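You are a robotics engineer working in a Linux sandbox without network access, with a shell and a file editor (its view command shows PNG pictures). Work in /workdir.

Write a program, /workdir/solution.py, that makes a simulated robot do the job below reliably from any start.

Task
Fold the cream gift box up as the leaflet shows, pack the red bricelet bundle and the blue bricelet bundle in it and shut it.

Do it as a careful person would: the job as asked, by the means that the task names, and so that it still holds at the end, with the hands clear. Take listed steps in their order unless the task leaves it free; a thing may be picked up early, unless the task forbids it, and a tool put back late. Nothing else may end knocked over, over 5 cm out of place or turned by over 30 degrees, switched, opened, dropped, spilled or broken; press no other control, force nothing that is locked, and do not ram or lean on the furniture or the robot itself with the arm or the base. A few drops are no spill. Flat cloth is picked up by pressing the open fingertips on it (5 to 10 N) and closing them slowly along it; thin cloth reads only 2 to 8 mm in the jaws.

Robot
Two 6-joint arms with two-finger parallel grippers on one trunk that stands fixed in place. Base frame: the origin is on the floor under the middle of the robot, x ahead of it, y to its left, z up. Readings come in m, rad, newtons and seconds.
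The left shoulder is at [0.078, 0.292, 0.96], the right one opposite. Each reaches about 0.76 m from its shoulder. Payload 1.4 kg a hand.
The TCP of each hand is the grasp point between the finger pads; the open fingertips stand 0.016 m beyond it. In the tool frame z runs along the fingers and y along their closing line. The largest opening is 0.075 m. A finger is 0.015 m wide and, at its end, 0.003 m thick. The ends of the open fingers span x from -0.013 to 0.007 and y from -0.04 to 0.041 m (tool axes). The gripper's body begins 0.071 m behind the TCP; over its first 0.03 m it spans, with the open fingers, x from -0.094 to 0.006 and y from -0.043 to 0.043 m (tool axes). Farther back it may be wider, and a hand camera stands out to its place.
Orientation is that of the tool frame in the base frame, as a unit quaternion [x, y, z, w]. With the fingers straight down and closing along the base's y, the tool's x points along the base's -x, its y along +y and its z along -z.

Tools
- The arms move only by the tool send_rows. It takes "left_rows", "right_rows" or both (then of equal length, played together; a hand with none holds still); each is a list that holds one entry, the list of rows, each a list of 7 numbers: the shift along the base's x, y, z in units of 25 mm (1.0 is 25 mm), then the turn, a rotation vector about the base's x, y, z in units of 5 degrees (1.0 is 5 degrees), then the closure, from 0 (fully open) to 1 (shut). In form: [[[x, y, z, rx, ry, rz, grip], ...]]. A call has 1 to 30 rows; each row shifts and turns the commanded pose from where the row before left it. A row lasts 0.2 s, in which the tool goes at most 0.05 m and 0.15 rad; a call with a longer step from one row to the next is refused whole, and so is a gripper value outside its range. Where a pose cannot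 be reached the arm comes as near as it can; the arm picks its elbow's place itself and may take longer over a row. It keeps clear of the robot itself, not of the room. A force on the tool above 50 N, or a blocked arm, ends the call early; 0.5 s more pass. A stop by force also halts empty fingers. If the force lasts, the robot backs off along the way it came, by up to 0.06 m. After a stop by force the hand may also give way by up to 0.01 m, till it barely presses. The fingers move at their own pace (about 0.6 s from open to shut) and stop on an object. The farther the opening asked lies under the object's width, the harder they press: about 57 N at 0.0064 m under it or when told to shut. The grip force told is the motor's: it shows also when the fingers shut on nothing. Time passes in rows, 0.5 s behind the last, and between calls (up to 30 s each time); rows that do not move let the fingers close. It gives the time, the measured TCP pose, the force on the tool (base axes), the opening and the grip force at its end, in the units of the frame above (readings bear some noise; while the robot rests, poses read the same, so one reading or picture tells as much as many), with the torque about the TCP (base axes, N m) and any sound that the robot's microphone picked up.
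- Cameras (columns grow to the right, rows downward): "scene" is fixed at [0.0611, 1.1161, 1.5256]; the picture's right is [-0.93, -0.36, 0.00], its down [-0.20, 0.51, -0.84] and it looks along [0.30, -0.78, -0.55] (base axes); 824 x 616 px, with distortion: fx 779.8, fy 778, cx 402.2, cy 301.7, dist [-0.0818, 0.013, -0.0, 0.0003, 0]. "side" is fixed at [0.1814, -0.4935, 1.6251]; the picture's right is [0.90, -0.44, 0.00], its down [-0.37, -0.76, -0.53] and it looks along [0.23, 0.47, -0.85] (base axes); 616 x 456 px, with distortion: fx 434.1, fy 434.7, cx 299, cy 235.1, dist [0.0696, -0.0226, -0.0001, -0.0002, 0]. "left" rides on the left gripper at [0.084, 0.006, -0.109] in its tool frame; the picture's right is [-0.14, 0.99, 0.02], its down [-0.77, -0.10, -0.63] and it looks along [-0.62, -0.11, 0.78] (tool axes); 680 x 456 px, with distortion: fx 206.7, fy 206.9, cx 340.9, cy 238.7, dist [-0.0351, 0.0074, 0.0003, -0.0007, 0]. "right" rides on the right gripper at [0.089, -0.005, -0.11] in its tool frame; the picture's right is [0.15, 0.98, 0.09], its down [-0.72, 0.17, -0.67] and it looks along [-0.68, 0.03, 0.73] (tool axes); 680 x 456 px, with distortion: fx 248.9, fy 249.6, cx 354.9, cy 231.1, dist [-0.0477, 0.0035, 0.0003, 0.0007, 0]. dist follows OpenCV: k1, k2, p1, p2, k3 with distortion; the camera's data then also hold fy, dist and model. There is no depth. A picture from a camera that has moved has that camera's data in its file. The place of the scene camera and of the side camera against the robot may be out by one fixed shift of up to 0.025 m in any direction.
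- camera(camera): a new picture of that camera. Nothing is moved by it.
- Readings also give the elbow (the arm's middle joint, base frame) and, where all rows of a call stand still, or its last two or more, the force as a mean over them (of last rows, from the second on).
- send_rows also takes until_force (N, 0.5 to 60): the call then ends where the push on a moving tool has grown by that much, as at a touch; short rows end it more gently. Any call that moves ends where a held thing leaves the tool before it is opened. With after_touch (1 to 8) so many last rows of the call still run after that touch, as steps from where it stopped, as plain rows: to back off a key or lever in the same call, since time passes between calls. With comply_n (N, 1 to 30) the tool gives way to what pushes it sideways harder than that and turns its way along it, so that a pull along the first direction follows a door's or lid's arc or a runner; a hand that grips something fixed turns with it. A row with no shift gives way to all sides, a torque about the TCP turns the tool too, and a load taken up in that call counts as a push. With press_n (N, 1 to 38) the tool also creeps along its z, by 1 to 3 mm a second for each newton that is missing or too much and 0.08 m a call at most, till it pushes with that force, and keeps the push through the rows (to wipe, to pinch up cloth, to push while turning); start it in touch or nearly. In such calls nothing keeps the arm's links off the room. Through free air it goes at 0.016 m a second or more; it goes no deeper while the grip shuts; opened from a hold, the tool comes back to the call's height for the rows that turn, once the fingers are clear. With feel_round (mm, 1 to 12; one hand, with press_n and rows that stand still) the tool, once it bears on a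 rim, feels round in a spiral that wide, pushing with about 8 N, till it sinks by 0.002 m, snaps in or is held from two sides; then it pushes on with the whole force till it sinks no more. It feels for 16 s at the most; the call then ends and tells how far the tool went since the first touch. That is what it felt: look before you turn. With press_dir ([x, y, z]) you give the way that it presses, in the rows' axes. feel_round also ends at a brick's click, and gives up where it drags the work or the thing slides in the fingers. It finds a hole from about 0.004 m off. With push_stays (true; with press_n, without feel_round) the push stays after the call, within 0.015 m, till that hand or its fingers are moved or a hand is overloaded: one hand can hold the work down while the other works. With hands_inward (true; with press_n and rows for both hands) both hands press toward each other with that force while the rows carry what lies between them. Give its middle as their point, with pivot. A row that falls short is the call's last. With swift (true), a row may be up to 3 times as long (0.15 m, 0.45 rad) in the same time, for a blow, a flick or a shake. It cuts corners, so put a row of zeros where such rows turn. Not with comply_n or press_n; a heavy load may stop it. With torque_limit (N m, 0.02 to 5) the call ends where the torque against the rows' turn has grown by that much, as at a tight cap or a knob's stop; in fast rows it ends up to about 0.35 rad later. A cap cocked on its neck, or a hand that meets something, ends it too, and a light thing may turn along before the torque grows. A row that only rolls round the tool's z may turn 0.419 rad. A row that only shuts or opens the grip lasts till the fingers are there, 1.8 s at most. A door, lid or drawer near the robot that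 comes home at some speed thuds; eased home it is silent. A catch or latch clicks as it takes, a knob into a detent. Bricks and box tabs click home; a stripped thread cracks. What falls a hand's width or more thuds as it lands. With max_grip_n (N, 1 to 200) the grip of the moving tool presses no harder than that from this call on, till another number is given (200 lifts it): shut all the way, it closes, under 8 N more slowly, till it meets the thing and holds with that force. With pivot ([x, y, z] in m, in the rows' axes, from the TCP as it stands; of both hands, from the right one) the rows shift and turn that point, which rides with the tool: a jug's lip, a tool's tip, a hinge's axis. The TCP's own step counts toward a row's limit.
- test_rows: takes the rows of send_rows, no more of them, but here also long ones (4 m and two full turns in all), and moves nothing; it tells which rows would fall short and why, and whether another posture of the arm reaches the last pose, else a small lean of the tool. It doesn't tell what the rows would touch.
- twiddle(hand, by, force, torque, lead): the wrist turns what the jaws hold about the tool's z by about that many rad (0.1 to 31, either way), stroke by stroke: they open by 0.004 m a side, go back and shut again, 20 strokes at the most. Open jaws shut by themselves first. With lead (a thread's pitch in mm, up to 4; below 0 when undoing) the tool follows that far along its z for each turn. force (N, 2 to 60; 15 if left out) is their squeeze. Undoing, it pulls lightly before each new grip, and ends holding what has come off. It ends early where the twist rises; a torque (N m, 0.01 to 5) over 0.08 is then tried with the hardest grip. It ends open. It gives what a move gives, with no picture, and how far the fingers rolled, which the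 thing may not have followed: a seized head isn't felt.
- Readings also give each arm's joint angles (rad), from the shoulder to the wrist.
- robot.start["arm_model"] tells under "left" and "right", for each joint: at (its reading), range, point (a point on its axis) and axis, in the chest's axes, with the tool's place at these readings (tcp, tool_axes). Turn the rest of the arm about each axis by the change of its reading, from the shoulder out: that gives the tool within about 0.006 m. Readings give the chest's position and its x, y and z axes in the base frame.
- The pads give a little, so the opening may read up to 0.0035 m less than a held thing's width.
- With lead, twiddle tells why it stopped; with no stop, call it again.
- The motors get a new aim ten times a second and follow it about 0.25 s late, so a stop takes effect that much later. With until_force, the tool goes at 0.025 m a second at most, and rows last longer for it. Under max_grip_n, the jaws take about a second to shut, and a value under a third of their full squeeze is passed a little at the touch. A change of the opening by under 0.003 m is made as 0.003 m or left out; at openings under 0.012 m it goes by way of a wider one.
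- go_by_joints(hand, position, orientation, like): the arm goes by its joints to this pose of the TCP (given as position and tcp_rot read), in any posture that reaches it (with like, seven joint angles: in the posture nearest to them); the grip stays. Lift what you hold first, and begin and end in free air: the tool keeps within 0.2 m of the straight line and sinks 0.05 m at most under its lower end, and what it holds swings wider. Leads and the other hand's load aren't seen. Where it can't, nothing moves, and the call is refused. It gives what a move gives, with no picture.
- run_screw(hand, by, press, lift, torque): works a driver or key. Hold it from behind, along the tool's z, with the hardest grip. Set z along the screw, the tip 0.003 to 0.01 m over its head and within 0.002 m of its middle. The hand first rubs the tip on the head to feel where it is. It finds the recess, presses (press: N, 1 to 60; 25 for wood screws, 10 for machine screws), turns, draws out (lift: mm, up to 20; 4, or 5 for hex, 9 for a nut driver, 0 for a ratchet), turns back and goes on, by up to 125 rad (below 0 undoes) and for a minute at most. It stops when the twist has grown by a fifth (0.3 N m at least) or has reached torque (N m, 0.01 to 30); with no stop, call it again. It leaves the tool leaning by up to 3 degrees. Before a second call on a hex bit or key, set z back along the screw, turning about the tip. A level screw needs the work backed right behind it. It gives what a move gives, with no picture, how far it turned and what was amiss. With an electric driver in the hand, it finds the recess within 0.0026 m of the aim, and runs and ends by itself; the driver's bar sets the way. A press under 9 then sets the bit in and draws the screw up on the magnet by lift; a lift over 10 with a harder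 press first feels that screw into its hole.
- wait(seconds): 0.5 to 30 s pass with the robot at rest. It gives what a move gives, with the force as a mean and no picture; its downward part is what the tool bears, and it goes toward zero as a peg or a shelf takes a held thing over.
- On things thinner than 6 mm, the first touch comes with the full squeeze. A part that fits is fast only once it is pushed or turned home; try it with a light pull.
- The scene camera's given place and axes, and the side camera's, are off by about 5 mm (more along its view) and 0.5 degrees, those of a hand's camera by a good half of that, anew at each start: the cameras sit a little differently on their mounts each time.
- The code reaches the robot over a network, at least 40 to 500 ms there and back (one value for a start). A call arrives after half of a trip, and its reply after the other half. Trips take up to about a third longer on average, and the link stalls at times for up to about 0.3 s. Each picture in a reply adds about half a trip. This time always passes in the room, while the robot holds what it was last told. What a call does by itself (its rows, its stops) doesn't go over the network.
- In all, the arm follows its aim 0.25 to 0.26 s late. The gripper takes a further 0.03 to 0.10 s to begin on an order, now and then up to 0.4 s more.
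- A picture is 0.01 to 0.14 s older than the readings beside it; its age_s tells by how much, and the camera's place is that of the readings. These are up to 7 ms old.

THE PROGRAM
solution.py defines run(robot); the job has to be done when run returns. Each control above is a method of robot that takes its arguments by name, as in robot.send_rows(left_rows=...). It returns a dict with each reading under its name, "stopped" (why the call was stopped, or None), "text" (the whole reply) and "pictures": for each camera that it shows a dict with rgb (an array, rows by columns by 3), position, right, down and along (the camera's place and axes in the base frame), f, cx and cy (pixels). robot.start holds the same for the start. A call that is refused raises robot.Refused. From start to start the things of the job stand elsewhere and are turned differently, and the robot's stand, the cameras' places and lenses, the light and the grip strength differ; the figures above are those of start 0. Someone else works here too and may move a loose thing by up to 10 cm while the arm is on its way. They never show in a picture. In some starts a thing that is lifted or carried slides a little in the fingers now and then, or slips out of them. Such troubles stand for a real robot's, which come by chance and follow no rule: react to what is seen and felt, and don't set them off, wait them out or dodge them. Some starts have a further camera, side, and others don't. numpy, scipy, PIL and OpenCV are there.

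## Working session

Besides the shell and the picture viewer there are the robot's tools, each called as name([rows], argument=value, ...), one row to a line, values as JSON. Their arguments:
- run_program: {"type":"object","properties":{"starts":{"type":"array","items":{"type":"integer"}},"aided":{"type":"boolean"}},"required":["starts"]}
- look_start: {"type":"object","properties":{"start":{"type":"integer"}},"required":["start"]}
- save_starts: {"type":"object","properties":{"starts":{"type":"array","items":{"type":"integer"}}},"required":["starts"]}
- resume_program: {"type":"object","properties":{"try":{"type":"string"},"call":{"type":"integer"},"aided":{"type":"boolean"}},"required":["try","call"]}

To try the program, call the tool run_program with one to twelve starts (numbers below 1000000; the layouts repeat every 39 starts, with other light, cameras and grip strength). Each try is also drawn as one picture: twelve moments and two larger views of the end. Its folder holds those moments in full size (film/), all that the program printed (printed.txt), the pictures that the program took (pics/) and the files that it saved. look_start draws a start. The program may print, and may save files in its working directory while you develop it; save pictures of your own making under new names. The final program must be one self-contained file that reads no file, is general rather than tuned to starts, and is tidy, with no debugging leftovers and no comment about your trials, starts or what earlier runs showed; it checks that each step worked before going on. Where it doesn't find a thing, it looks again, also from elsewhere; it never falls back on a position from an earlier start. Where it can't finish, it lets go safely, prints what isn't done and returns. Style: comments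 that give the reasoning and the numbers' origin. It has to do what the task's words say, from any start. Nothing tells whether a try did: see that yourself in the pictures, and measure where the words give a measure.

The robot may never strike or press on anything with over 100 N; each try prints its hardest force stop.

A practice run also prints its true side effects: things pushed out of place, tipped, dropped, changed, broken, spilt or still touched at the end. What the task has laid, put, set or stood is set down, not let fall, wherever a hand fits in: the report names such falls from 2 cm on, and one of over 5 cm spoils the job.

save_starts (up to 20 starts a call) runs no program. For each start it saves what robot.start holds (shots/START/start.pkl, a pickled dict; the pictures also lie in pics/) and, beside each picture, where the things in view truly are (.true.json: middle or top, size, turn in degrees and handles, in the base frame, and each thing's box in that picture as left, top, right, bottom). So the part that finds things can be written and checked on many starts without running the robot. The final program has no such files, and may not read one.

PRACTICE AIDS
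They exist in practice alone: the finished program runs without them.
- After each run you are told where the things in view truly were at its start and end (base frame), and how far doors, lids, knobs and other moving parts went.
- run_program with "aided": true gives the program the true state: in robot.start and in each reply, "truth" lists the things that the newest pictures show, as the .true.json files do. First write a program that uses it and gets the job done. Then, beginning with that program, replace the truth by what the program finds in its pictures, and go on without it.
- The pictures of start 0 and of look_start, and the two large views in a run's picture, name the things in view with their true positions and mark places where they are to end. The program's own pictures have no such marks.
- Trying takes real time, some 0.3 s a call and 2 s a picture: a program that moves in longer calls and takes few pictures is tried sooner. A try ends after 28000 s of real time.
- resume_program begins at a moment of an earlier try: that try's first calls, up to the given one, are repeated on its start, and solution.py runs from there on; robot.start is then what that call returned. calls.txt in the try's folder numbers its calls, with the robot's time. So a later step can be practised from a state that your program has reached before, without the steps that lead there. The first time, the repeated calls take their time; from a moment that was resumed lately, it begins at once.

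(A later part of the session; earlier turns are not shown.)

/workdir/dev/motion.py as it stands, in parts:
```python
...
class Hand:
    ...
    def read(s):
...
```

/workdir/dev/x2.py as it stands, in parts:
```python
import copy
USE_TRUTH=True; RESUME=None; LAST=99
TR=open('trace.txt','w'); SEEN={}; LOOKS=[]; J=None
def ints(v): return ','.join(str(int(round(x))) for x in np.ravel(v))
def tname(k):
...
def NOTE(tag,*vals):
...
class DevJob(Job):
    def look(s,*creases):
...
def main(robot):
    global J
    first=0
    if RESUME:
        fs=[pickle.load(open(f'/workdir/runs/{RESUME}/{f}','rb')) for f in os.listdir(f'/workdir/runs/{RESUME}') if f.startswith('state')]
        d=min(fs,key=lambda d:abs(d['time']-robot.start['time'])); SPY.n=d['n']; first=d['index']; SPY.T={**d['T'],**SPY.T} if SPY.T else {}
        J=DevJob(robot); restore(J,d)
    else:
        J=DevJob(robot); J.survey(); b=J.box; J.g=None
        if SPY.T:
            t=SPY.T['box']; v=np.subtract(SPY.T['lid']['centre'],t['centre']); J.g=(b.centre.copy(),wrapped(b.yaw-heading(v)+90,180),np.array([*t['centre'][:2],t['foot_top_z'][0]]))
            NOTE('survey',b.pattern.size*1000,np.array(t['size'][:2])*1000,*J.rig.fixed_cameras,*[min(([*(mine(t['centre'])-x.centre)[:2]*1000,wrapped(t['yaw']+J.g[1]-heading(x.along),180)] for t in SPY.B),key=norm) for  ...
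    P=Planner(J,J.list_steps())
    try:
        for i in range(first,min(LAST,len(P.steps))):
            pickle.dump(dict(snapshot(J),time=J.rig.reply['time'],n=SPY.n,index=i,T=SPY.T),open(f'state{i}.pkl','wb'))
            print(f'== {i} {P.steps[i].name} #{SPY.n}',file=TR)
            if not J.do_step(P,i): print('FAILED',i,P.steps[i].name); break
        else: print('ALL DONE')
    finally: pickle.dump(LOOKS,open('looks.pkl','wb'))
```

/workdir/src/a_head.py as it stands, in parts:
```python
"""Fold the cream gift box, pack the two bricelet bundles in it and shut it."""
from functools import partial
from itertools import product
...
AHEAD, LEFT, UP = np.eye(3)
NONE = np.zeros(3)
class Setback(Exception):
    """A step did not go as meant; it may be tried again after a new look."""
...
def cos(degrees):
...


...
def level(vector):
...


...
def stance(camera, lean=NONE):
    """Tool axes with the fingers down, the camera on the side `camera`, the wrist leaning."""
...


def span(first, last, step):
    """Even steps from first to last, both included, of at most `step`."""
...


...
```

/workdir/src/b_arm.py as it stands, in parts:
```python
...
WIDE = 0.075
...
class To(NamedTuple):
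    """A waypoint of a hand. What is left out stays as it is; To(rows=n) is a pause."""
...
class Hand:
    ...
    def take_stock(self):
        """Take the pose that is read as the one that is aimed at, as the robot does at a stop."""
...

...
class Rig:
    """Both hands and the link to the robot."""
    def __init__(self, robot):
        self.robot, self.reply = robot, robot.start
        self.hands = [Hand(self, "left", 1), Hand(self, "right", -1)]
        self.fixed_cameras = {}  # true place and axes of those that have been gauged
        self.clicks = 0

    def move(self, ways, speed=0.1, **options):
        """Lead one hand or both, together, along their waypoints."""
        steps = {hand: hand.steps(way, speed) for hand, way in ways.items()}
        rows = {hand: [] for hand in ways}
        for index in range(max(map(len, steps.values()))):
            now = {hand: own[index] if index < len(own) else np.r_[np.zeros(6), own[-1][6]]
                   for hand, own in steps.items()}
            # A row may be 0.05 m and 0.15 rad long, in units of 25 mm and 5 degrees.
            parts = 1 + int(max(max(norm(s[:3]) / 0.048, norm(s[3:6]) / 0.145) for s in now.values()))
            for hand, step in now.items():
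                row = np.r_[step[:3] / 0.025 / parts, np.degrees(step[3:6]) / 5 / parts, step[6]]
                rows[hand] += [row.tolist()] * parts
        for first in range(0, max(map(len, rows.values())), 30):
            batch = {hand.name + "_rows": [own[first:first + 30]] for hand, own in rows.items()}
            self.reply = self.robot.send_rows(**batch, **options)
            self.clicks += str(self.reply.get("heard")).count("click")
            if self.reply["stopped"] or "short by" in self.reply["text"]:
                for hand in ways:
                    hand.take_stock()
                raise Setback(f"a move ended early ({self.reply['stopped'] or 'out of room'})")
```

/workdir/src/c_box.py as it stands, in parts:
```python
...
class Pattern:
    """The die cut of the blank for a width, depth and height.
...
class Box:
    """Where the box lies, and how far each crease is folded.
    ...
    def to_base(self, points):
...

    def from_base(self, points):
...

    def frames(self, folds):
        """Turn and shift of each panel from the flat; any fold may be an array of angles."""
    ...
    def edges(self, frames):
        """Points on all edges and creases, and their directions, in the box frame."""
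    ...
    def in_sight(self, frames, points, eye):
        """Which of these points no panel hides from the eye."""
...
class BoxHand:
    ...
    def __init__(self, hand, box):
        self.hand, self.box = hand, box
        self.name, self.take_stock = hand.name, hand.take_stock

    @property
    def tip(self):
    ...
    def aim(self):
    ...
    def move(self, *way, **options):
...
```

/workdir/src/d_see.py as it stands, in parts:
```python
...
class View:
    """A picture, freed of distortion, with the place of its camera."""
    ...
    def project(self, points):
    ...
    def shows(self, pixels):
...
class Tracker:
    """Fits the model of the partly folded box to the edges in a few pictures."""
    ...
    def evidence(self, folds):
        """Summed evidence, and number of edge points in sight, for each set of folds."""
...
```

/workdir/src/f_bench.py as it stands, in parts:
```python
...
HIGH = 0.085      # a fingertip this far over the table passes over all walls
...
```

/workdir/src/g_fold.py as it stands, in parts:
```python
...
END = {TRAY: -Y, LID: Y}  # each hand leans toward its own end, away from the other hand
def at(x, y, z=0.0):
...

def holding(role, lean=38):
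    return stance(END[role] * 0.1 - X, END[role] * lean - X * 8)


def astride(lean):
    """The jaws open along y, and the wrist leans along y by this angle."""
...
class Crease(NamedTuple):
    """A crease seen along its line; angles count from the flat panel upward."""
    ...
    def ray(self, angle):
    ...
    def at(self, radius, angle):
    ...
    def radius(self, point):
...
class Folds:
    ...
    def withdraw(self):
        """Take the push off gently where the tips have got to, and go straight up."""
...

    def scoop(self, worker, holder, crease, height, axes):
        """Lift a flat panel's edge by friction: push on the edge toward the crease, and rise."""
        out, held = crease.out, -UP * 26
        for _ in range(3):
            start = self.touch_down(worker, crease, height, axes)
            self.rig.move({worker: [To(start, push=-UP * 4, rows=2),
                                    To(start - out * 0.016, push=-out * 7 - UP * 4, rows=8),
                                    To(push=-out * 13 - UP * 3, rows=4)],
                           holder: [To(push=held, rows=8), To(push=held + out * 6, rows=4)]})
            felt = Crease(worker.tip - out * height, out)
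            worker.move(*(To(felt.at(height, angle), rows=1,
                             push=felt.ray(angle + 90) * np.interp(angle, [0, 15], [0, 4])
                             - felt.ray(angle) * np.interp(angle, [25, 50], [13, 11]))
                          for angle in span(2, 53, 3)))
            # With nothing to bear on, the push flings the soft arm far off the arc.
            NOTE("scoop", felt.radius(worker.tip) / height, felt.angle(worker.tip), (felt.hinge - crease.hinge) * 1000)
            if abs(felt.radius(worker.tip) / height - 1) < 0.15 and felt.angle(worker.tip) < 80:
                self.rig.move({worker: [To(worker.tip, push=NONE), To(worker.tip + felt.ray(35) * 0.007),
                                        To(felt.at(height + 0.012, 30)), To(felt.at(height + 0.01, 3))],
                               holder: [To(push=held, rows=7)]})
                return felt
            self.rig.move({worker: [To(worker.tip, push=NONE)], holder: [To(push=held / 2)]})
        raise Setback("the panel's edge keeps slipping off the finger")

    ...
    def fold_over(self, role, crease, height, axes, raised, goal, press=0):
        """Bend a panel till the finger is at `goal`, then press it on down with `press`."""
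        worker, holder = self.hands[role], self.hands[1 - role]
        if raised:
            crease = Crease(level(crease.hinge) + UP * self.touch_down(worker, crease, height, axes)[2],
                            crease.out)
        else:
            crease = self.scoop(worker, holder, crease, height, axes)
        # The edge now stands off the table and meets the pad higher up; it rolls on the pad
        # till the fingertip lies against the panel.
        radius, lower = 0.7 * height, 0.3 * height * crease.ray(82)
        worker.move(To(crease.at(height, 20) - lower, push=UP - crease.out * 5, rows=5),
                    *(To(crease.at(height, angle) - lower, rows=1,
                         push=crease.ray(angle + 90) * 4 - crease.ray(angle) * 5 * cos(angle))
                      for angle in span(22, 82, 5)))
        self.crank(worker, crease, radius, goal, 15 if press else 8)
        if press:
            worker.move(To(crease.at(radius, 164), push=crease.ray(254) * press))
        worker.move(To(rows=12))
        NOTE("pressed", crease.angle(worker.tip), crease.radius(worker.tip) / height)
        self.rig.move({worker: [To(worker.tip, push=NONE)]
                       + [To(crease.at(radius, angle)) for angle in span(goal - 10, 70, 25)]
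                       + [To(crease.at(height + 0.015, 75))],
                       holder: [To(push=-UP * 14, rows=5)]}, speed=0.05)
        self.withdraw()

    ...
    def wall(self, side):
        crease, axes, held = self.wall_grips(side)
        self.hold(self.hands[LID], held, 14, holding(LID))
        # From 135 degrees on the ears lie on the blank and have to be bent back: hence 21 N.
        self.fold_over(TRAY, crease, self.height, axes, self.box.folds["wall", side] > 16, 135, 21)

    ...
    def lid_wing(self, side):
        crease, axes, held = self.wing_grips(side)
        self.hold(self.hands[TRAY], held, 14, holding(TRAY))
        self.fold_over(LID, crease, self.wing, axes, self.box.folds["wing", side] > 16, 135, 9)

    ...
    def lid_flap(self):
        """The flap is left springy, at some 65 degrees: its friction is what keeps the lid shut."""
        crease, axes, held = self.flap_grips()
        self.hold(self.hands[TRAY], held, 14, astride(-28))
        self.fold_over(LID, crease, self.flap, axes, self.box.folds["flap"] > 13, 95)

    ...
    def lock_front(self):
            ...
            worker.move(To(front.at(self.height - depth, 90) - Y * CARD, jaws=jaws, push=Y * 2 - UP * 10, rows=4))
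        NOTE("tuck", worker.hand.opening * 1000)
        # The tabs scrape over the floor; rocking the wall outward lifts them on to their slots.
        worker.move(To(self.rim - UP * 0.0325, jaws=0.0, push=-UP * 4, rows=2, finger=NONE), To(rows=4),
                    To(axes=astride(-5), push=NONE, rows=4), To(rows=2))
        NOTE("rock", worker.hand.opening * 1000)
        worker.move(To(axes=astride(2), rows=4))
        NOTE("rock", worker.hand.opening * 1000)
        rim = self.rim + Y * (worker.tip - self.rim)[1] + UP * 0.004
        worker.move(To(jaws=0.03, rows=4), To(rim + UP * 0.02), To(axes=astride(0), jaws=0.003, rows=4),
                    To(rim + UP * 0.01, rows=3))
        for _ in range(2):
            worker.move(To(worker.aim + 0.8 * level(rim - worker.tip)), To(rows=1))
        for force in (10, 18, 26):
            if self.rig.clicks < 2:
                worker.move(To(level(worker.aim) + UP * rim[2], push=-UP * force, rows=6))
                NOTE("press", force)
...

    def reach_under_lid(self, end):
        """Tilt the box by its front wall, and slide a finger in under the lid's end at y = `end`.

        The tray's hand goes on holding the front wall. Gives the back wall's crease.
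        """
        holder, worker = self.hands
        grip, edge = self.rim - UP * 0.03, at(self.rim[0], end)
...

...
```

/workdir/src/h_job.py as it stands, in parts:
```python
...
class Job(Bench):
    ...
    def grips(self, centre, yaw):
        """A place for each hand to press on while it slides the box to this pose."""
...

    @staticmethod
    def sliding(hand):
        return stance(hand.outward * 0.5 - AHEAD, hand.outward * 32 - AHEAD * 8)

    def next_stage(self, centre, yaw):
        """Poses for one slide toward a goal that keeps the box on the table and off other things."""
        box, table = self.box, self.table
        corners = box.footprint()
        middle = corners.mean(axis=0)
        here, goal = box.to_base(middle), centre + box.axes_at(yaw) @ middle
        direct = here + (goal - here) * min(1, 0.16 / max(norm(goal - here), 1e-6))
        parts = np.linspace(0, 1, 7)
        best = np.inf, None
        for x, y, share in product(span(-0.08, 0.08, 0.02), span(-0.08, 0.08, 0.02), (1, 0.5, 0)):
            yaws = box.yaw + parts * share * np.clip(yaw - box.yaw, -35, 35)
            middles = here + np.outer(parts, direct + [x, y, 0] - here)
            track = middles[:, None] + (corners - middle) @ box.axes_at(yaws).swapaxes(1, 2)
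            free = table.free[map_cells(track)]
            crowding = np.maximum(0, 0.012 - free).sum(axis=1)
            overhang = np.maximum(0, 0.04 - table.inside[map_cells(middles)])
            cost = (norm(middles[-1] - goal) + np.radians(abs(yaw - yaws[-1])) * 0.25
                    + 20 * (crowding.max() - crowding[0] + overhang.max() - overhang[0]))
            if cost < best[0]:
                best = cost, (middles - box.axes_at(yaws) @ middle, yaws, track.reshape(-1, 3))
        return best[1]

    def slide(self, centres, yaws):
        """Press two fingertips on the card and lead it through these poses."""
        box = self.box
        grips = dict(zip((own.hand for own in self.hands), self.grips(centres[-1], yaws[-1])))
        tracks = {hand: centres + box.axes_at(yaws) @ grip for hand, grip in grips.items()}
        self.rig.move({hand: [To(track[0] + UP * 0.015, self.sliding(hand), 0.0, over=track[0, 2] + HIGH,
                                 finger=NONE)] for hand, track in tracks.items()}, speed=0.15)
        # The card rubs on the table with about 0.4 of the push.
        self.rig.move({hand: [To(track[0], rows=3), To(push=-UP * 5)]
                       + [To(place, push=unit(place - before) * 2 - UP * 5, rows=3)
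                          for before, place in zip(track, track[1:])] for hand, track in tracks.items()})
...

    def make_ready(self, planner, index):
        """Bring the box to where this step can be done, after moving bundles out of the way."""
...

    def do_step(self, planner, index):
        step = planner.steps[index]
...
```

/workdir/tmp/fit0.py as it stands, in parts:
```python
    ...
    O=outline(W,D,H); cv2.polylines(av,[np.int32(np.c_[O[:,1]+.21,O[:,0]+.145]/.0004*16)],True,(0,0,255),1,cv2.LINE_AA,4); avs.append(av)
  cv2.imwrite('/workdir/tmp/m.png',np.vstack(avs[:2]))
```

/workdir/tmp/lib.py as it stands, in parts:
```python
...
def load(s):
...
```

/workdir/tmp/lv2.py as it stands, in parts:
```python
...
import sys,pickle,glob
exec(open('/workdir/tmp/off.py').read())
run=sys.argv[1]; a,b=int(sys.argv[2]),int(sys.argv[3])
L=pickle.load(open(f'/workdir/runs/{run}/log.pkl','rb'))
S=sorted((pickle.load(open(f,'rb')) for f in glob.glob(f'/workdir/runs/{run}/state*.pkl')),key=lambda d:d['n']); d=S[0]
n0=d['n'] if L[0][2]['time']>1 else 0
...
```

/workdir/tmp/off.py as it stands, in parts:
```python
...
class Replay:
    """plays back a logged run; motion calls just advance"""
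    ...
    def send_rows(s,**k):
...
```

```bash
cd /workdir && python3 - <<'E'
s=open('src/g_fold.py').read()
a=s.index("    def scoop(self"); b=s.index("    @staticmethod\n    def crank")
s=s[:a]+'''    @staticmethod
    def touch_down(worker, crease, height, axes):
        """Set the outer finger on the table before a panel's edge; the inner one spans the panel."""
        place = crease.at(height + 0.016, 0)
        worker.move(To(place + UP * 0.012, axes, height + 0.02, over=HIGH, finger=crease.out), speed=0.15)
        worker.move(To(place - UP * 0.003, push=-UP * 7, rows=6), To(rows=1))
        return level(place) + UP * worker.tip[2]

    def scoop(self, worker, holder, start, out, height):
        """Lift a flat panel's edge by friction: push on the edge toward the crease, and rise.

        Gives the crease as it was felt.
        """
        held = -UP * 26
        # A push that misses the holding finger would spin the blank round it.
        toward = level(holder.aim - worker.tip)
        aside = toward / -(toward @ out) + out
        self.rig.move({worker: [To(start, push=-UP * 4, rows=2),
                                To(start - out * 0.016, push=(aside - out) * 7 - UP * 4, rows=8),
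                                To(push=(aside - out) * 13 - UP * 3, rows=4)],
                       holder: [To(push=held, rows=8), To(push=held - (aside - out) * 6, rows=4)]})
        felt = Crease(worker.tip - out * height, out)
        worker.move(*(To(felt.at(height, angle), rows=1,
                         push=felt.ray(angle + 90) * np.interp(angle, [0, 15], [0, 4])
                         + (aside * cos(angle) - felt.ray(angle)) * np.interp(angle, [25, 50], [13, 11]))
                      for angle in span(2, 53, 3)))
        NOTE("scoop", felt.radius(worker.tip) / height, felt.angle(worker.tip), felt.hinge * 1000)
        # With nothing to bear on, the push flings the soft arm far off the arc.
        if not (0.75 < felt.radius(worker.tip) / height < 1.15 and felt.angle(worker.tip) < 100):
            raise Setback("the panel's edge slipped off the finger")
        self.rig.move({worker: [To(worker.tip, push=NONE), To(worker.tip + felt.ray(35) * 0.007),
                                To(felt.at(height + 0.012, 30)), To(felt.at(height + 0.01, 3))],
                       holder: [To(push=held, rows=7)]})
        return felt

'''+s[b:]
s=s.replace('''        if raised:
            crease = Crease(level(crease.hinge) + UP * self.touch_down(worker, crease, height, axes)[2],
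                            crease.out)
        else:
            crease = self.scoop(worker, holder, crease, height, axes)
''','''        start = self.touch_down(worker, crease, height, axes)
        if raised:
            crease = Crease(level(crease.hinge) + UP * start[2], crease.out)
            holder.move(To(push=-UP * 26))
        else:
            crease = self.scoop(worker, holder, start, crease.out, height)
''')
s=s.replace('''                    *(To(crease.at(height, angle) - lower, rows=1,
''','''                    *(To(crease.at(height, angle) - lower, rows=1,
                         jaws=np.interp(angle, [20, 70], [height + 0.02, 0.04]),
''')
open('src/g_fold.py','w').write(s)

s=open('src/h_job.py').read()
a=s.index("    def do_step(self")
s=s[:a]+'''    def attempt(self, name, action, tries):
        """Try an action till it tells that it has worked; after each failure, free the hands."""
        for again in range(tries):
            try:
                if action(again):
                    return True
                print(f"{name}: not yet as it should be")
            except (Setback, self.rig.robot.Refused) as trouble:
                print(f"{name}: {trouble}")
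                self.rig.free_hands(self.table.height + 0.12 if self.table else 0.95)
        return False

    def do_step(self, planner, index, again):
        step = planner.steps[index]
        if again:
            self.look(*step.creases)
            if step.done():
                return True
        self.make_ready(planner, index)
        step.act()
        self.look(*step.creases)
        return step.done()
'''
open('src/h_job.py','w').write(s)

s=open('src/b_arm.py').read()
s=s.replace('''            self.reply = self.robot.send_rows(**batch, **options)
            self.clicks += str(self.reply.get("heard")).count("click")
            if self.reply["stopped"] or "short by" in self.reply["text"]:
                for hand in ways:
                    hand.take_stock()
                raise Setback(f"a move ended early ({self.reply['stopped'] or 'out of room'})")
''','''            self.send(**batch, **options)
            if self.reply["stopped"] or "short by" in self.reply["text"]:
                raise Setback(f"a move ended early ({self.reply['stopped'] or 'out of room'})")
        self.in_step = True

    def send(self, **arguments):
        self.reply = self.robot.send_rows(**arguments)
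        self.clicks += str(self.reply.get("heard")).count("click")

    def free_hands(self, height):
        """Take off all pushes where the tips have got to, open the jaws a little, and rise."""
        if self.in_step:
            with suppress(Setback, self.robot.Refused):
                self.move({hand: [To(hand.tip, push=NONE, twist=0.0, rows=7),
                                  To(jaws=min(hand.opening + 0.015, WIDE), rows=3),
                                  To(level(hand.tip) + UP * max(height, hand.tip[2]))] for hand in self.hands})
        if not self.in_step:
            self.regain_step(height)

    def regain_step(self, height):
        """After a move that ended early, the pose that the robot aims at is no longer known.

        So each hand gives way to what it touches and rises; a move by joints then sets the aim.
        """
        for hand in self.hands:
            rows, grip = hand.name + "_rows", max(0.0, 0.8 - hand.opening / WIDE)
            self.send(**{rows: [[[0.0] * 6 + [grip]] * 15]}, comply_n=1, max_grip_n=200)
            for _ in range(4):
                count = min(int((height - hand.tip[2]) / 0.01), 10)
                if count > 0:
                    self.send(**{rows: [[[0, 0, 0.4, 0, 0, 0, grip]] * count]})
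        for hand in self.hands:
            place = AHEAD * 0.32 + hand.outward * max(0.25, hand.tip @ hand.outward) + UP * 0.95
            for _ in range(2):
                with suppress(self.robot.Refused):
                    self.reply = self.robot.go_by_joints(
                        hand=hand.name, position=place.tolist(),
                        orientation=Rotation.from_matrix(stance(-AHEAD)).as_quat().tolist())
                    break
            hand.jaws = hand.opening
            hand.take_stock()
        self.in_step = True
''')
s=s.replace('''        steps = {hand: hand.steps(way, speed) for hand, way in ways.items()}
''','''        self.in_step = False
        steps = {hand: hand.steps(way, speed) for hand, way in ways.items()}
''')
s=s.replace('''        self.clicks = 0

''','''        self.clicks = 0
        self.in_step = True      # whether the robot aims where the hands think that it does

''')
open('src/b_arm.py','w').write(s)
s=open('src/a_head.py').read()
s=s.replace("from functools","from contextlib import suppress\nfrom functools")
open('src/a_head.py','w').write(s)
s=open('src/c_box.py').read()
s=s.replace('''        self.hand, self.box = hand, box
        self.name, self.take_stock = hand.name, hand.take_stock
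''','''        self.hand, self.box, self.name = hand, box, hand.name
''')
open('src/c_box.py','w').write(s)
s=open('dev/x2.py').read()
s=s.replace("if not J.do_step(P,i):","if not J.attempt(P.steps[i].name,partial(J.do_step,P,i),TRIES):").replace("LAST=99","LAST=99; TRIES=3")
s=s.replace("RESUME=None","RESUME='068_start9'")
s=s.replace("def ints(v)","_print=print\ndef print(*a,**k):\n    _print(*a,**k)\n    if 'file' not in k: _print('  >>',*a,file=TR,flush=True)\ndef ints(v)")
open('dev/x2.py','w').write(s)
E
grep -n "go_by_joints" -B3 -A6 dev/x1.py; sh mk.sh x2
```

```text
2-    b=Bench(robot); b.survey(); t=SPY.T['box']; print(t['size'],t['centre'],t['foot_top_z'],t['yaw'])
3-    h=b.rig.hands[0]; p=h.sent[0]+[.01,0,0]; q=Rotation.from_matrix(h.sent[1]).as_quat()
4-    print('lag',((h.reading()[0]-h.sent[0])*1000).round(1))
5:    r=robot.go_by_joints(hand='left',position=p.tolist(),orientation=q.tolist()); print(r['time']-b.rig.reply['time'],((r['left_position']-p)*1000).round(1))
6-    for d in (1,-1,-1,1):
7-        r=robot.send_rows(left_rows=[[[d,d,d*.5,0,0,0,0]]]); p=p+np.array([d,d,d*.5])*.025; print(((r['left_position']-p)*1000).round(1),end='')
```

resume_program(try="068_start9", call=67, aided=true)

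```text
start 9: the program ran to its end; ended at 718 s after 248 calls; force stops 0; side effects: none; picture: runs/069_start9/film.png
truly, at the start (base frame, m): cream gift box middle [0.405, -0.016, 0.738], turned 6.0 degrees; bricelet bundle middle [0.553, -0.382, 0.749], turned -113.0 degrees; cream gift box inside top [0.405, -0.015, 0.739], turned 6.0 degrees; bricelet bundle middle [0.401, 0.48, 0.749], turned -152.0 degrees; cream gift box lid middle [0.384, 0.196, 0.738], turned to 0.0 degrees (shut 90.0, open 0.0); cream gift box left lid wing middle [0.293, 0.191, 0.738], turned to 0.0 degrees (shut 90.0, open 0.0); cream gift box back wall middle [0.394, 0.093, 0.738], turned to -0.0 degrees (shut 90.0, open 0.0); cream gift box left back ear middle [0.294, 0.082, 0.738], turned to 0.0 degrees (shut 90.0, open 0.0); cream gift box lid flap middle [0.375, 0.296, 0.738], turned to 0.0 degrees (shut 90.0, open 0.0); cream gift box right lid wing middle [0.475, 0.209, 0.738], turned to 0.0 degrees (shut 90.0, open 0.0); cream gift box right back ear middle [0.495, 0.102, 0.738], turned to 0.0 degrees (shut 90.0, open 0.0); cream gift box left side middle [0.304, -0.026, 0.738], turned to -0.0 degrees (shut 90.0, open 0.0); cream gift box right side middle [0.506, -0.007, 0.738], turned to -0.0 degrees (shut 90.0, open 0.0); cream gift box front wall middle [0.416, -0.125, 0.738], turned to -0.0 degrees (shut 90.0, open 0.0); cream gift box left front ear middle [0.315, -0.134, 0.738], turned to -0.0 degrees (shut 90.0, open 0.0); cream gift box inner wall middle [0.421, -0.182, 0.738], turned to -0.0 degrees (shut 90.0, open 0.0)
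truly, at the end (base frame, m): cream gift box middle [0.368, -0.033, 0.738], turned -1.0 degrees; bricelet bundle middle [0.463, -0.516, 0.749], turned 16.0 degrees; cream gift box inside top [0.368, -0.031, 0.739], turned -1.0 degrees; bricelet bundle middle [0.401, 0.48, 0.749], turned -152.0 degrees; cream gift box wall top middle [0.366, -0.113, 0.79], turned to 69.7 degrees (shut 90.0, open 0.0); cream gift box inner wall middle [0.366, -0.109, 0.766], turned to 108.3 degrees (shut 90.0, open 0.0); cream gift box front wall middle [0.366, -0.116, 0.763], turned to 89.8 degrees (shut 90.0, open 0.0); cream gift box left front ear middle [0.318, -0.112, 0.763], turned to 89.6 degrees (shut 90.0, open 0.0); cream gift box right front ear middle [0.414, -0.114, 0.763], turned to 89.6 degrees (shut 90.0, open 0.0); cream gift box lid middle [0.373, 0.181, 0.738], turned to -0.3 degrees (shut 90.0, open 0.0); cream gift box left side middle [0.292, -0.031, 0.763], turned to 90.4 degrees (shut 90.0, open 0.0); cream gift box left lid wing middle [0.282, 0.187, 0.738], turned to 0.3 degrees (shut 90.0, open 0.0); cream gift box right side middle [0.443, -0.034, 0.763], turned to 90.4 degrees (shut 90.0, open 0.0); cream gift box back wall middle [0.37, 0.077, 0.738], turned to 0.2 degrees (shut 90.0, open 0.0); cream gift box right lid wing middle [0.464, 0.182, 0.738], turned to 0.5 degrees (shut 90.0, open 0.0); cream gift box lid flap middle [0.375, 0.281, 0.738], turned to 0.2 degrees (shut 90.0, open 0.0)
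truly, parts that move: cream gift box lid turns from 90 (shut) to 0 (open) degrees: 0 at the start, -0.3 to 2.8 on the way, -0.3 at the end; cream gift box left lid wing turns from 90 (shut) to 0 (open) degrees: 0 at the start, 0 to 0.3 on the way, 0.3 at the end; cream gift box back wall turns from 90 (shut) to 0 (open) degrees: -0 at the start, -3.7 to 2.4 on the way, 0.2 at the end; cream gift box left back ear turns from 90 (shut) to 0 (open) degrees: 0 at the start, -76.7 to 165.2 on the way, 92.4 at the end; cream gift box lid flap turns from 90 (shut) to 0 (open) degrees: 0 at the start, 0 to 0.2 on the way, 0.2 at the end; cream gift box right lid wing turns from 90 (shut) to 0 (open) degrees: 0 at the start, 0 to 0.5 on the way, 0.5 at the end; cream gift box right back ear turns from 90 (shut) to 0 (open) degrees: 0 at the start, -73.6 to 164.8 on the way, 92.2 at the end; cream gift box left side turns from 90 (shut) to 0 (open) degrees: -0 at the start, -0 to 160.5 on the way, 90.4 at the end
the near side wall up: the panel's edge slipped off the finger
the near side wall up: the panel's edge slipped off the finger
   !! ['left hw 7 (row 7: the arm would meet the other arm; short by 0.014 m and 0.035 rad)']
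the far side wall up: a move ended early (out of room)
   !! ['left hw 1 (row 1: the arm would meet the other arm; short by 0.01 m and 0.0 rad)']
   !! ['left hw 1 (row 1: the arm would meet the other arm; short by 0.01 m and 0.0 rad)']
   !! ['left hw 1 (row 1: the arm would meet the other arm; short by 0.01 m and 0.0 rad)']
   !! ['left hw 1 (row 1: the arm would meet the other arm; short by 0.01 m and 0.0 rad)']
the inner wall's tabs home: not yet as it should be
the inner wall's tabs home: a move ended early (stopped in row 4 (right hand): the held thing left the tool; the commanded pose is now the measured one)
   HEARD 280 thud
the inner wall's tabs home: not yet as it should be
FAILED 7 the inner wall's tabs home
```

```bash
cd /workdir && cat runs/069_start9/trace.txt
```

```text
== 0 the near side wall up #67
#73 scoop 1.27 123 -67,-17,0 | nW=13 | d2,-1,0 | -31,-9,54 32,28,-11
  >> the near side wall up: the panel's edge slipped off the finger
#78 look q0.34 411,-21,5 nW~0 nFE~0 nBE~-5 |  | d0,0,0
#84 scoop 1.42 123 -66,-16,0 | nW=54 | d2,-1,0 | -26,-4,60 29,28,-11
  >> the near side wall up: the panel's edge slipped off the finger
#89 look q0.31 412,-17,5 nW~74 nFE~30 nBE~0 |  | d0,0,-0
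#102 pressed 162 0.653 | nW=160 nFE=-77 nBE=-77 | d0,-1,-0 | -44,-10,8 32,26,-11
#108 look q0.35 412,-18,5 nW~76 nFE~0 nBE~0 | nW=93 nFE=-41 nBE=-41 | d0,0,0
== 1 the far side wall up #108
#114 grip 48.3 |  | d0,0,0 | 100,-381,3 -2,202,130
#116 above 48.3 |  | d0,0,0 | 3,-509,16 -2,202,130
#117 down 48.3 |  | d0,0,0 | 3,-509,3 -2,202,130
#123 look q0.33 411,-19,5 |  | d1,1,0
#130 look q0.29 401,-229,3 |  | d1,0,0
#136 scoop 1.01 49 67,-8,-6 | fW=51 | d1,-1,0 | 101,-8,33 -40,29,-11
#152 pressed 160 0.587 | fW=160 fFE=-74 fBE=-74 | d0,0,0 | 38,-6,4 -45,29,-12
  >>    !! ['left hw 7 (row 7: the arm would meet the other arm; short by 0.014 m and 0.035 rad)']
  >> the far side wall up: a move ended early (out of room)
  >>    !! ['left hw 1 (row 1: the arm would meet the other arm; short by 0.01 m and 0.0 rad)']
  >>    !! ['left hw 1 (row 1: the arm would meet the other arm; short by 0.01 m and 0.0 rad)']
  >>    !! ['left hw 1 (row 1: the arm would meet the other arm; short by 0.01 m and 0.0 rad)']
  >>    !! ['left hw 1 (row 1: the arm would meet the other arm; short by 0.01 m and 0.0 rad)']
#168 look q0.32 401,-226,2 fW~94 fFE~-5 fBE~-5 | fW=93 fFE=-39 fBE=-39 | d1,3,-0
== 2 a back ear in #168
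#172 pinch 2 | fW=90 fBE=10 | d-1,2,-0 | 70,125,36 -5,223,-3
#174 twist  | fBE=165 | d0,2,-0 | 64,42,35 -5,223,-3
#180 look q0.32 400,-225,2 fBE~0 | fBE=93 | d0,1,-0
== 3 a back ear in #180
#184 pinch 2 | nW=90 nBE=10 | d-1,-1,-0 | -69,122,32 -6,222,-3
#186 twist  | nBE=165 | d-1,-1,-0 t1 | -66,40,32 -6,222,-3
#192 look q0.31 398,-226,2 nBE~-3 | nBE=93 | d1,2,-0
== 4 a front ear in #192
#196 pinch 2 | nFE=11 | d-6,0,-2 | -75,-124,32 -6,222,-3
#198 twist  | back=-4 lid=3 nFE=166 | d-4,0,-1 t1 | -69,-33,32 -5,221,-2
#204 look q0.31 393,-227,1 nFE~0 | back=-1 nFE=94 | d1,2,0
== 5 a front ear in #204
#208 pinch 2 | lid=0 fFE=10 | d1,2,0 | 71,-123,37 -5,224,-2
#210 twist  | fFE=165 | d1,2,0 | 66,-37,37 -6,223,-2
#216 look q0.33 393,-227,1 fFE~-9 | fFE=93 | d0,2,-0
== 6 the front wall up #216
#223 look q0.35 399,-47,1 |  | d1,1,-0
#225 tilt 2 | nW=87 | d-6,-2,-0 t4 | -10,-218,9 -80,14,54
#230 up  | front=90 rim=7 inner=6 | d-6,-2,-0 | -7,-76,92 -6,38,-3
#232 over  | front=78 rim=91 inner=16 nW=90 | d-6,-2,-0 | -6,-58,45 -6,38,-2
#238 look q0.36 391,-44,1 front~58 rim~30 inner~21 | front=50 rim=51 inner=4 | d3,-5,1
== 7 the inner wall's tabs home #238
#242 up  | front=89 | d0,0,0 | -10,-85,42 -9,38,-3
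#243 over  | rim=92 inner=9 | d0,0,0 | -10,-82,41 -9,38,-3
#246 tuck 18.2 | rim=90 inner=73 nFE=90 fFE=90 | d0,0,0 | -11,-82,15 -8,38,-3
#247 rock 10.3 | rim=70 inner=107 | d0,-1,0 | -10,-80,18 -9,38,-3
#248 rock 8.5 | inner=110 | d0,-1,0 | -11,-79,17 -8,38,-3
#252 press 10 |  | d1,-1,0 | -12,-82,50 -8,38,-3
#253 press 18 |  | d1,-1,0 | -12,-82,48 -8,38,-3
#254 press 26 |  | d1,-1,0 | -13,-83,47 -8,38,-3
#259 look q0.39 393,-48,1 front~96 rim~90 inner~84 |  | d2,-1,1
  >> the inner wall's tabs home: not yet as it should be
#263 look q0.38 393,-48,1 front~96 rim~90 inner~84 |  | d1,-1,0
#267 up  |  | d1,-1,0 | -8,-84,46 -8,38,-3
#268 over  | rim=56 inner=63 | d1,-1,0 | -8,-82,40 -8,38,-3
  >> the inner wall's tabs home: a move ended early (stopped in row 4 (right hand): the held thing left the tool; the commanded pose is now the measured one)
  >>    HEARD 280 thud
#287 look q0.24 342,-158,4 front~6 rim~0 inner~84 | front=52 | d-1,-50,-1
#294 look q0.35 371,-32,-2 |  | d0,0,0
#298 up  | front=86 | d0,-1,0 | -12,-86,44 -10,38,-4
#299 over  | front=90 | d1,-1,0 | -13,-82,40 -10,38,-4
#302 tuck 14.7 | rim=74 inner=98 | d1,-1,0 | -17,-85,10 -10,37,-4
#303 rock 9 | rim=67 inner=113 | d0,-5,-1 | -18,-84,12 -9,34,-3
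#304 rock 8.5 | rim=71 inner=109 | d2,-6,0 t1 | -17,-85,12 -8,33,-3
#308 press 10 |  | d2,-5,0 | -15,-89,49 -8,33,-3
#309 press 18 |  | d2,-5,0 | -16,-89,48 -8,33,-3
#310 press 26 |  | d2,-5,0 | -17,-90,47 -8,33,-3
#315 look q0.37 372,-37,-2 front~94 rim~90 inner~84 |  | d1,-2,1
  >> the inner wall's tabs home: not yet as it should be
  >> FAILED 7 the inner wall's tabs home
```

```bash
cd /workdir && python3 tmp/lv2.py 069_start9 246 254 | cut -c1-150; sed -n 74,92p dev/ops.py
```

```text
#246 t577 box 0,0,0 |r -11,-84,15 -11,-66,16 w18 F3,-1,11 |l -8,38,-3 w0 F-1,3,25 | iw=73 wt=90 rfe=90 fw=89 lfe=90 rs=90 rbe=92 ls=90 lbe=93 
#247 t580 box 0,-1,0 |r -10,-79,18 w10 F4,5,0 |l -9,39,-3 w0 F-2,3,27 | iw=107 wt=70 
#248 t582 box 0,-1,0 |r -11,-78,17 w8 F-6,-5,0 |l -8,39,-3 w0 F-2,3,26 | iw=110 fw=90 
#249 t585 box 0,-1,0 |r -9,-79,66 w4 F-1,1,2 |l -8,39,-3 w0 F-3,3,26 |  
#250 t586 box 0,-1,0 |r -10,-79,64 w4 F-3,-2,0 |l -8,39,-3 w0 F-2,3,25 |  
#251 t587 box 0,-1,0 |r -4,-76,67 w4 F-5,-1,0 |l -8,39,-3 w0 F-2,3,26 |  
#252 t589 box 1,-1,0 |r -13,-81,50 w4 F3,2,10 |l -9,39,-3 w0 F-1,3,25 | iw=108 
#253 t591 box 1,-1,0 |r -13,-81,48 w4 F3,2,17 |l -9,39,-3 w0 F-2,3,26 |  
#254 t593 box 1,-1,0 |r -14,-82,47 w4 F0,1,24 |l -9,39,-3 w0 F-2,2,25 |  
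        s.go({h:[jaws(c+r*rad(88),l,w,3*ey) for l,w in zip(np.linspace(48,30,5),np.linspace(.07,.048,5))]}); T.show('over',h)
        s.go({h:[jaws(c+r*rad(88),l,w,3*ey-3*Z) for l,w in zip(np.linspace(30,0,8),np.linspace(.048,.042,8))]}); T.show('over',h); snap(s.rig,'b','right')
        for z,w in((H-.022,.036),(H-.03,.026),(H-.034,.014)):
            s.go({h:[jaws(c+z*Z-.003*ey,0,w,2*ey-10*Z)[:4]+(4,)]}); T.show('tuck',h)
        s.go({h:[(c+(H-.034)*Z+.0034*ey,None,1,-4*Z,2),(None,),(None,),(None,)]}); T.show('pinch',h)
        s.go({h:[(None,None,gap(.04),0,4),(h.ctip()+Z*.06,)]}); T.show('rel',h)
```

```bash
cd /workdir; ls runs | tail -5; ls runs/047*; grep -n "def main" -A25 runs/047*/solution.py 2>/dev/null | cut -c1-260 | head -40; cat runs/047*/printed.txt | cut -c1-200 | tail -20
```

```text
066_start24
066_start9
067_start9
068_start9
069_start9
a_right.png
calls.txt
film
film.png
log.pkl
pics
printed.txt
solution.py
245:def main(robot):
246-    s=o=Ops(robot); L,R,T=o.L,o.R,o.T; W,D,H=T.W,T.D,T.H; restore(o.rig,'046_start9',82); ex,ey=o.axes(); h=R; R0=h.R
247-    p=T.P(0,-D/2+.003,H+.004)
248-    s.go({h:[(p+Z*.02,None,gap(.003),0,4),(None,),(None,)]}); settle(s.rig,h,p+Z*.012); d=h.ctip()-h.tip(); T.show('at',h)
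249-    for F in(4,10,18,28):
250-        s.go({h:[(p+d,None,None,-F*Z,5)]}); T.show(f'press {F}',h)
251-    s.lift(h); T.show('rel',h); snap(o.rig,'a','right')
#84 at | 385 -65 6 0 | FW=90 IW=104 LBE=85 LFE=90 LS=90 RBE=74 RS=90 WT=75 | r -1,-82,67 F-1,0,2 w2/0
#85 press 4 | 385 -65 6 0 |  | r -6,-83,51 F-1,0,3 w2/0
#86 press 10 | 385 -65 6 0 | IW=99 WT=80 | r -7,-84,50 F-1,0,9 w2/0
   SOUND ['heard: click, click']
#87 press 18 | 385 -65 6 0 |  | r -7,-83,48 F-2,-1,16 w2/0
#88 press 28 | 385 -65 6 0 |  | r -10,-84,46 F1,0,27 w2/0
#89 rel | 385 -65 6 0 |  | r -6,-85,83 F-1,1,-2 w2/0
```

```bash
cd /workdir && python3 - <<'E'
s=open('src/g_fold.py').read()
a=s.index("    def scoop(self"); b=s.index("    @staticmethod\n    def crank")
s=s[:a]+'''    def scoop(self, worker, holder, start, out, height):
        """Break a flat panel's crease by friction: push on its edge toward the crease, and rise."""
        held = -UP * 26
        # A push that misses the holding finger would spin the blank round it.
        toward = level(holder.aim - worker.tip)
        aside = 0.6 * (toward / -(toward @ out) + out)
        self.rig.move({worker: [To(start, push=-UP * 4, rows=2),
                                To(start - out * 0.016, push=(aside - out) * 7 - UP * 4, rows=8),
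                                To(push=(aside - out) * 13 - UP * 3, rows=4)],
                       holder: [To(push=held, rows=8), To(push=held - (aside - out) * 6, rows=4)]})
        felt = Crease(worker.tip - out * height, out)
        worker.move(*(To(felt.at(height, angle), rows=1,
                         push=felt.ray(angle + 90) * min(angle / 4, 4) + (aside - felt.ray(angle)) * 13)
                      for angle in span(2, 38, 3)), To(rows=4))
        NOTE("scoop", felt.radius(worker.tip) / height, felt.angle(worker.tip), felt.hinge * 1000)
        self.rig.move({worker: [To(worker.tip, push=NONE), To(worker.tip + felt.ray(35) * 0.012)],
                       holder: [To(push=held, rows=7)]})

'''+s[b:]
a=s.index("        start = self.touch_down(worker, crease, height, axes)\n        if raised"); b=s.index("        # The edge now stands")
s=s[:a]+'''        if not raised:
            self.scoop(worker, holder, self.touch_down(worker, crease, height, axes), crease.out, height)
        table = self.touch_down(worker, crease, height, axes)[2]
        crease = Crease(level(crease.hinge) + UP * table, crease.out)
        holder.move(To(push=-UP * 26))
'''+s[b:]
s=s.replace('''worker.move(To(crease.at(height, 20) - lower, push=UP - crease.out * 5, rows=5),
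''','''worker.move(To(crease.at(height + 0.012, 0), push=NONE, rows=3),
                    To(crease.at(height, 20) - lower, push=-crease.out * 6, rows=6),
''')
s=s.replace("push=crease.ray(angle + 90) * 4 - crease.ray(angle) * 5 * cos(angle))","push=crease.ray(angle + 90) * 4 - crease.ray(angle) * 6 * cos(angle))")
s=s.replace('''self.box.folds["wall", side] > 16''','''self.box.folds["wall", side] > 9''').replace('''self.box.folds["wing", side] > 16''','''self.box.folds["wing", side] > 9''').replace('''self.box.folds["flap"] > 13''','''self.box.folds["flap"] > 9''')
s=s.replace('''def holding(role, lean=38):
    return stance(END[role] * 0.1 - X,''','''def holding(role, lean=41):
    """The gripper's body, which stands out opposite the camera, turns away from the other hand."""
    return stance(-END[role] * 0.3 - X,''')
a=s.index("        rim = self.rim + Y * (worker.tip"); b=s.index("    def reach_under_lid")
s=s[:a]+'''        felt = self.rim + Y * (worker.tip - self.rim)[1]
        worker.move(To(jaws=0.03, rows=4), To(felt + UP * 0.025), To(axes=astride(0), jaws=0.003, rows=4))
        # Only a push on the inner wall's own edge, which is 3 mm wide, drives the tabs down.
        for aside in (0.004, 0.007, 0.001, 0.01):
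            edge = felt + at(0, aside, 0.004)
            worker.move(To(edge + UP * 0.016), To(edge, rows=4), To(push=-UP * 8), To(rows=1))
            if worker.tip[2] > self.height - 0.008:
                worker.move(To(push=-UP * 28, rows=6), To(rows=2))
            NOTE("press", aside)
            worker.move(To(worker.tip, push=NONE, rows=5), To(edge + UP * 0.016))
            if self.rig.clicks >= 2:
                break
        self.withdraw()

'''+s[b:]
open('src/g_fold.py','w').write(s)

s=open('src/b_arm.py').read()
a=s.index("        for hand in self.hands:\n            rows, grip"); b=s.index("        for hand in self.hands:\n            place = AHEAD * 0.32")
s=s[:a]+'''        grips = {hand.name + "_rows": max(0.0, 0.8 - hand.opening / WIDE) for hand in self.hands}

        def rising(step, count):
            return {name: [[[0, 0, step / 0.025, 0, 0, 0, grip]] * count] for name, grip in grips.items()}

        for name, rows in rising(0, 15).items():
            self.send(**{name: rows}, comply_n=1, max_grip_n=200)
        # Rising together, neither hand gets into the other's way.
        for _ in range(4):
            if min(hand.tip[2] for hand in self.hands) < height - 0.03:
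                self.send(**rising(0.01, 5))
'''+s[b:]
open('src/b_arm.py','w').write(s)
E
cat > tmp/looks.py <<'E'
exec(open('/workdir/tmp/off.py').read())
class Looks:
    """offline access to the looks of a run"""
    def __init__(s,run):
        s.R=Replay(run); s.recs=pickle.load(open(s.R.dir+'/looks.pkl','rb'))
        s.d=d=min((pickle.load(open(f,'rb')) for f in glob.glob(s.R.dir+'/state*.pkl')),key=lambda d:d['n']); s.n0=d['n'] if s.R.start['time']>1 else 0
        s.rig=Rig(s.R); s.rig.fixed_cameras=d['fixed']
        for h,x in zip(s.rig.hands,d['hands']): vars(h).update(x)
    def get(s,k,truth=True):
        r=s.recs[k]; s.R.i=r['n']-s.n0; V=[View(s.rig,n) for n in('left','right',*s.rig.fixed_cameras)]
        b=Box(Pattern(*s.d['size']),NONE,0); b.way=s.d['box']['way']; b.centre,b.yaw,b.folds=r['centre'],r['yaw'],dict(r['folds'])
        if truth: b.centre,b.yaw=r['tp']; b.folds.update(r['tf'])
        return b,V,r
def overlay(b,V,size=(480,360),dots=True):
    fr=b.frames(b.folds); P,_=b.edges(fr); out=[]
    for v in V:
        px=v.project(b.to_base(P)); ok=(v.shows(px)&b.in_sight(fr,P,b.from_base(v.origin)))[0]; px=px[0]
        lo,hi=np.maximum(px.min(0)-15,0),np.minimum(px.max(0)+15,v.rgb.shape[1::-1]); k=min(np.array(size)/(hi-lo))
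        im=cv2.warpAffine(v.rgb,np.array([[k,0,-k*lo[0]],[0,k,-k*lo[1]]]),size,flags=cv2.INTER_CUBIC)
        if dots:
            for p in px[ok]: cv2.circle(im,tuple(np.rint((p-lo)*k).astype(int)),1,(255,0,0),-1)
        out.append(im)
    return out
def grid(ims,cols,f='/workdir/tmp/m.png'):
    ims=ims+[ims[0]*0]*(-len(ims)%cols); cv2.imwrite(f,np.vstack([np.hstack(ims[i:i+cols]) for i in range(0,len(ims),cols)])[...,::-1])
E
cat > tmp/t5.py <<'E'
exec(open('/workdir/tmp/looks.py').read())
L=Looks('069_start9')
print([(i,r['n']) for i,r in enumerate(L.recs)])
b,V,r=L.get(7); grid(overlay(b,V,(640,400))+overlay(b,V,(640,400),False),3)
T=Tracker(b,V); a=np.arange(-60,121,9.); t,c=T.evidence({('back ear',-1):a}); print(np.c_[a,t,c].T)
E
python3 tmp/t5.py
```

```text
[(0, 74), (1, 85), (2, 104), (3, 119), (4, 126), (5, 164), (6, 176), (7, 188), (8, 200), (9, 212), (10, 219), (11, 234), (12, 255), (13, 259), (14, 279), (15, 290), (16, 311)]
[[ -60.   -51.   -42.   -33.   -24.   -15.    -6.     3.    12.    21.    30.    39.    48.    57.    66.    75.    84.    93.   102.   111.   120. ]
 [ 222.1  222.6  222.9  223.2  225.3  225.5  226.6  224.5  222.4  222.4  222.4  222.4  222.4  222.4  222.4  222.4  222.4  222.4  222.4  222.4  222.4]
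 [1258.  1258.  1258.  1255.  1254.  1253.  1252.  1246.  1235.  1233.  1233.  1233.  1233.  1233.  1233.  1233.  1233.  1233.  1233.  1233.  1233. ]]
```

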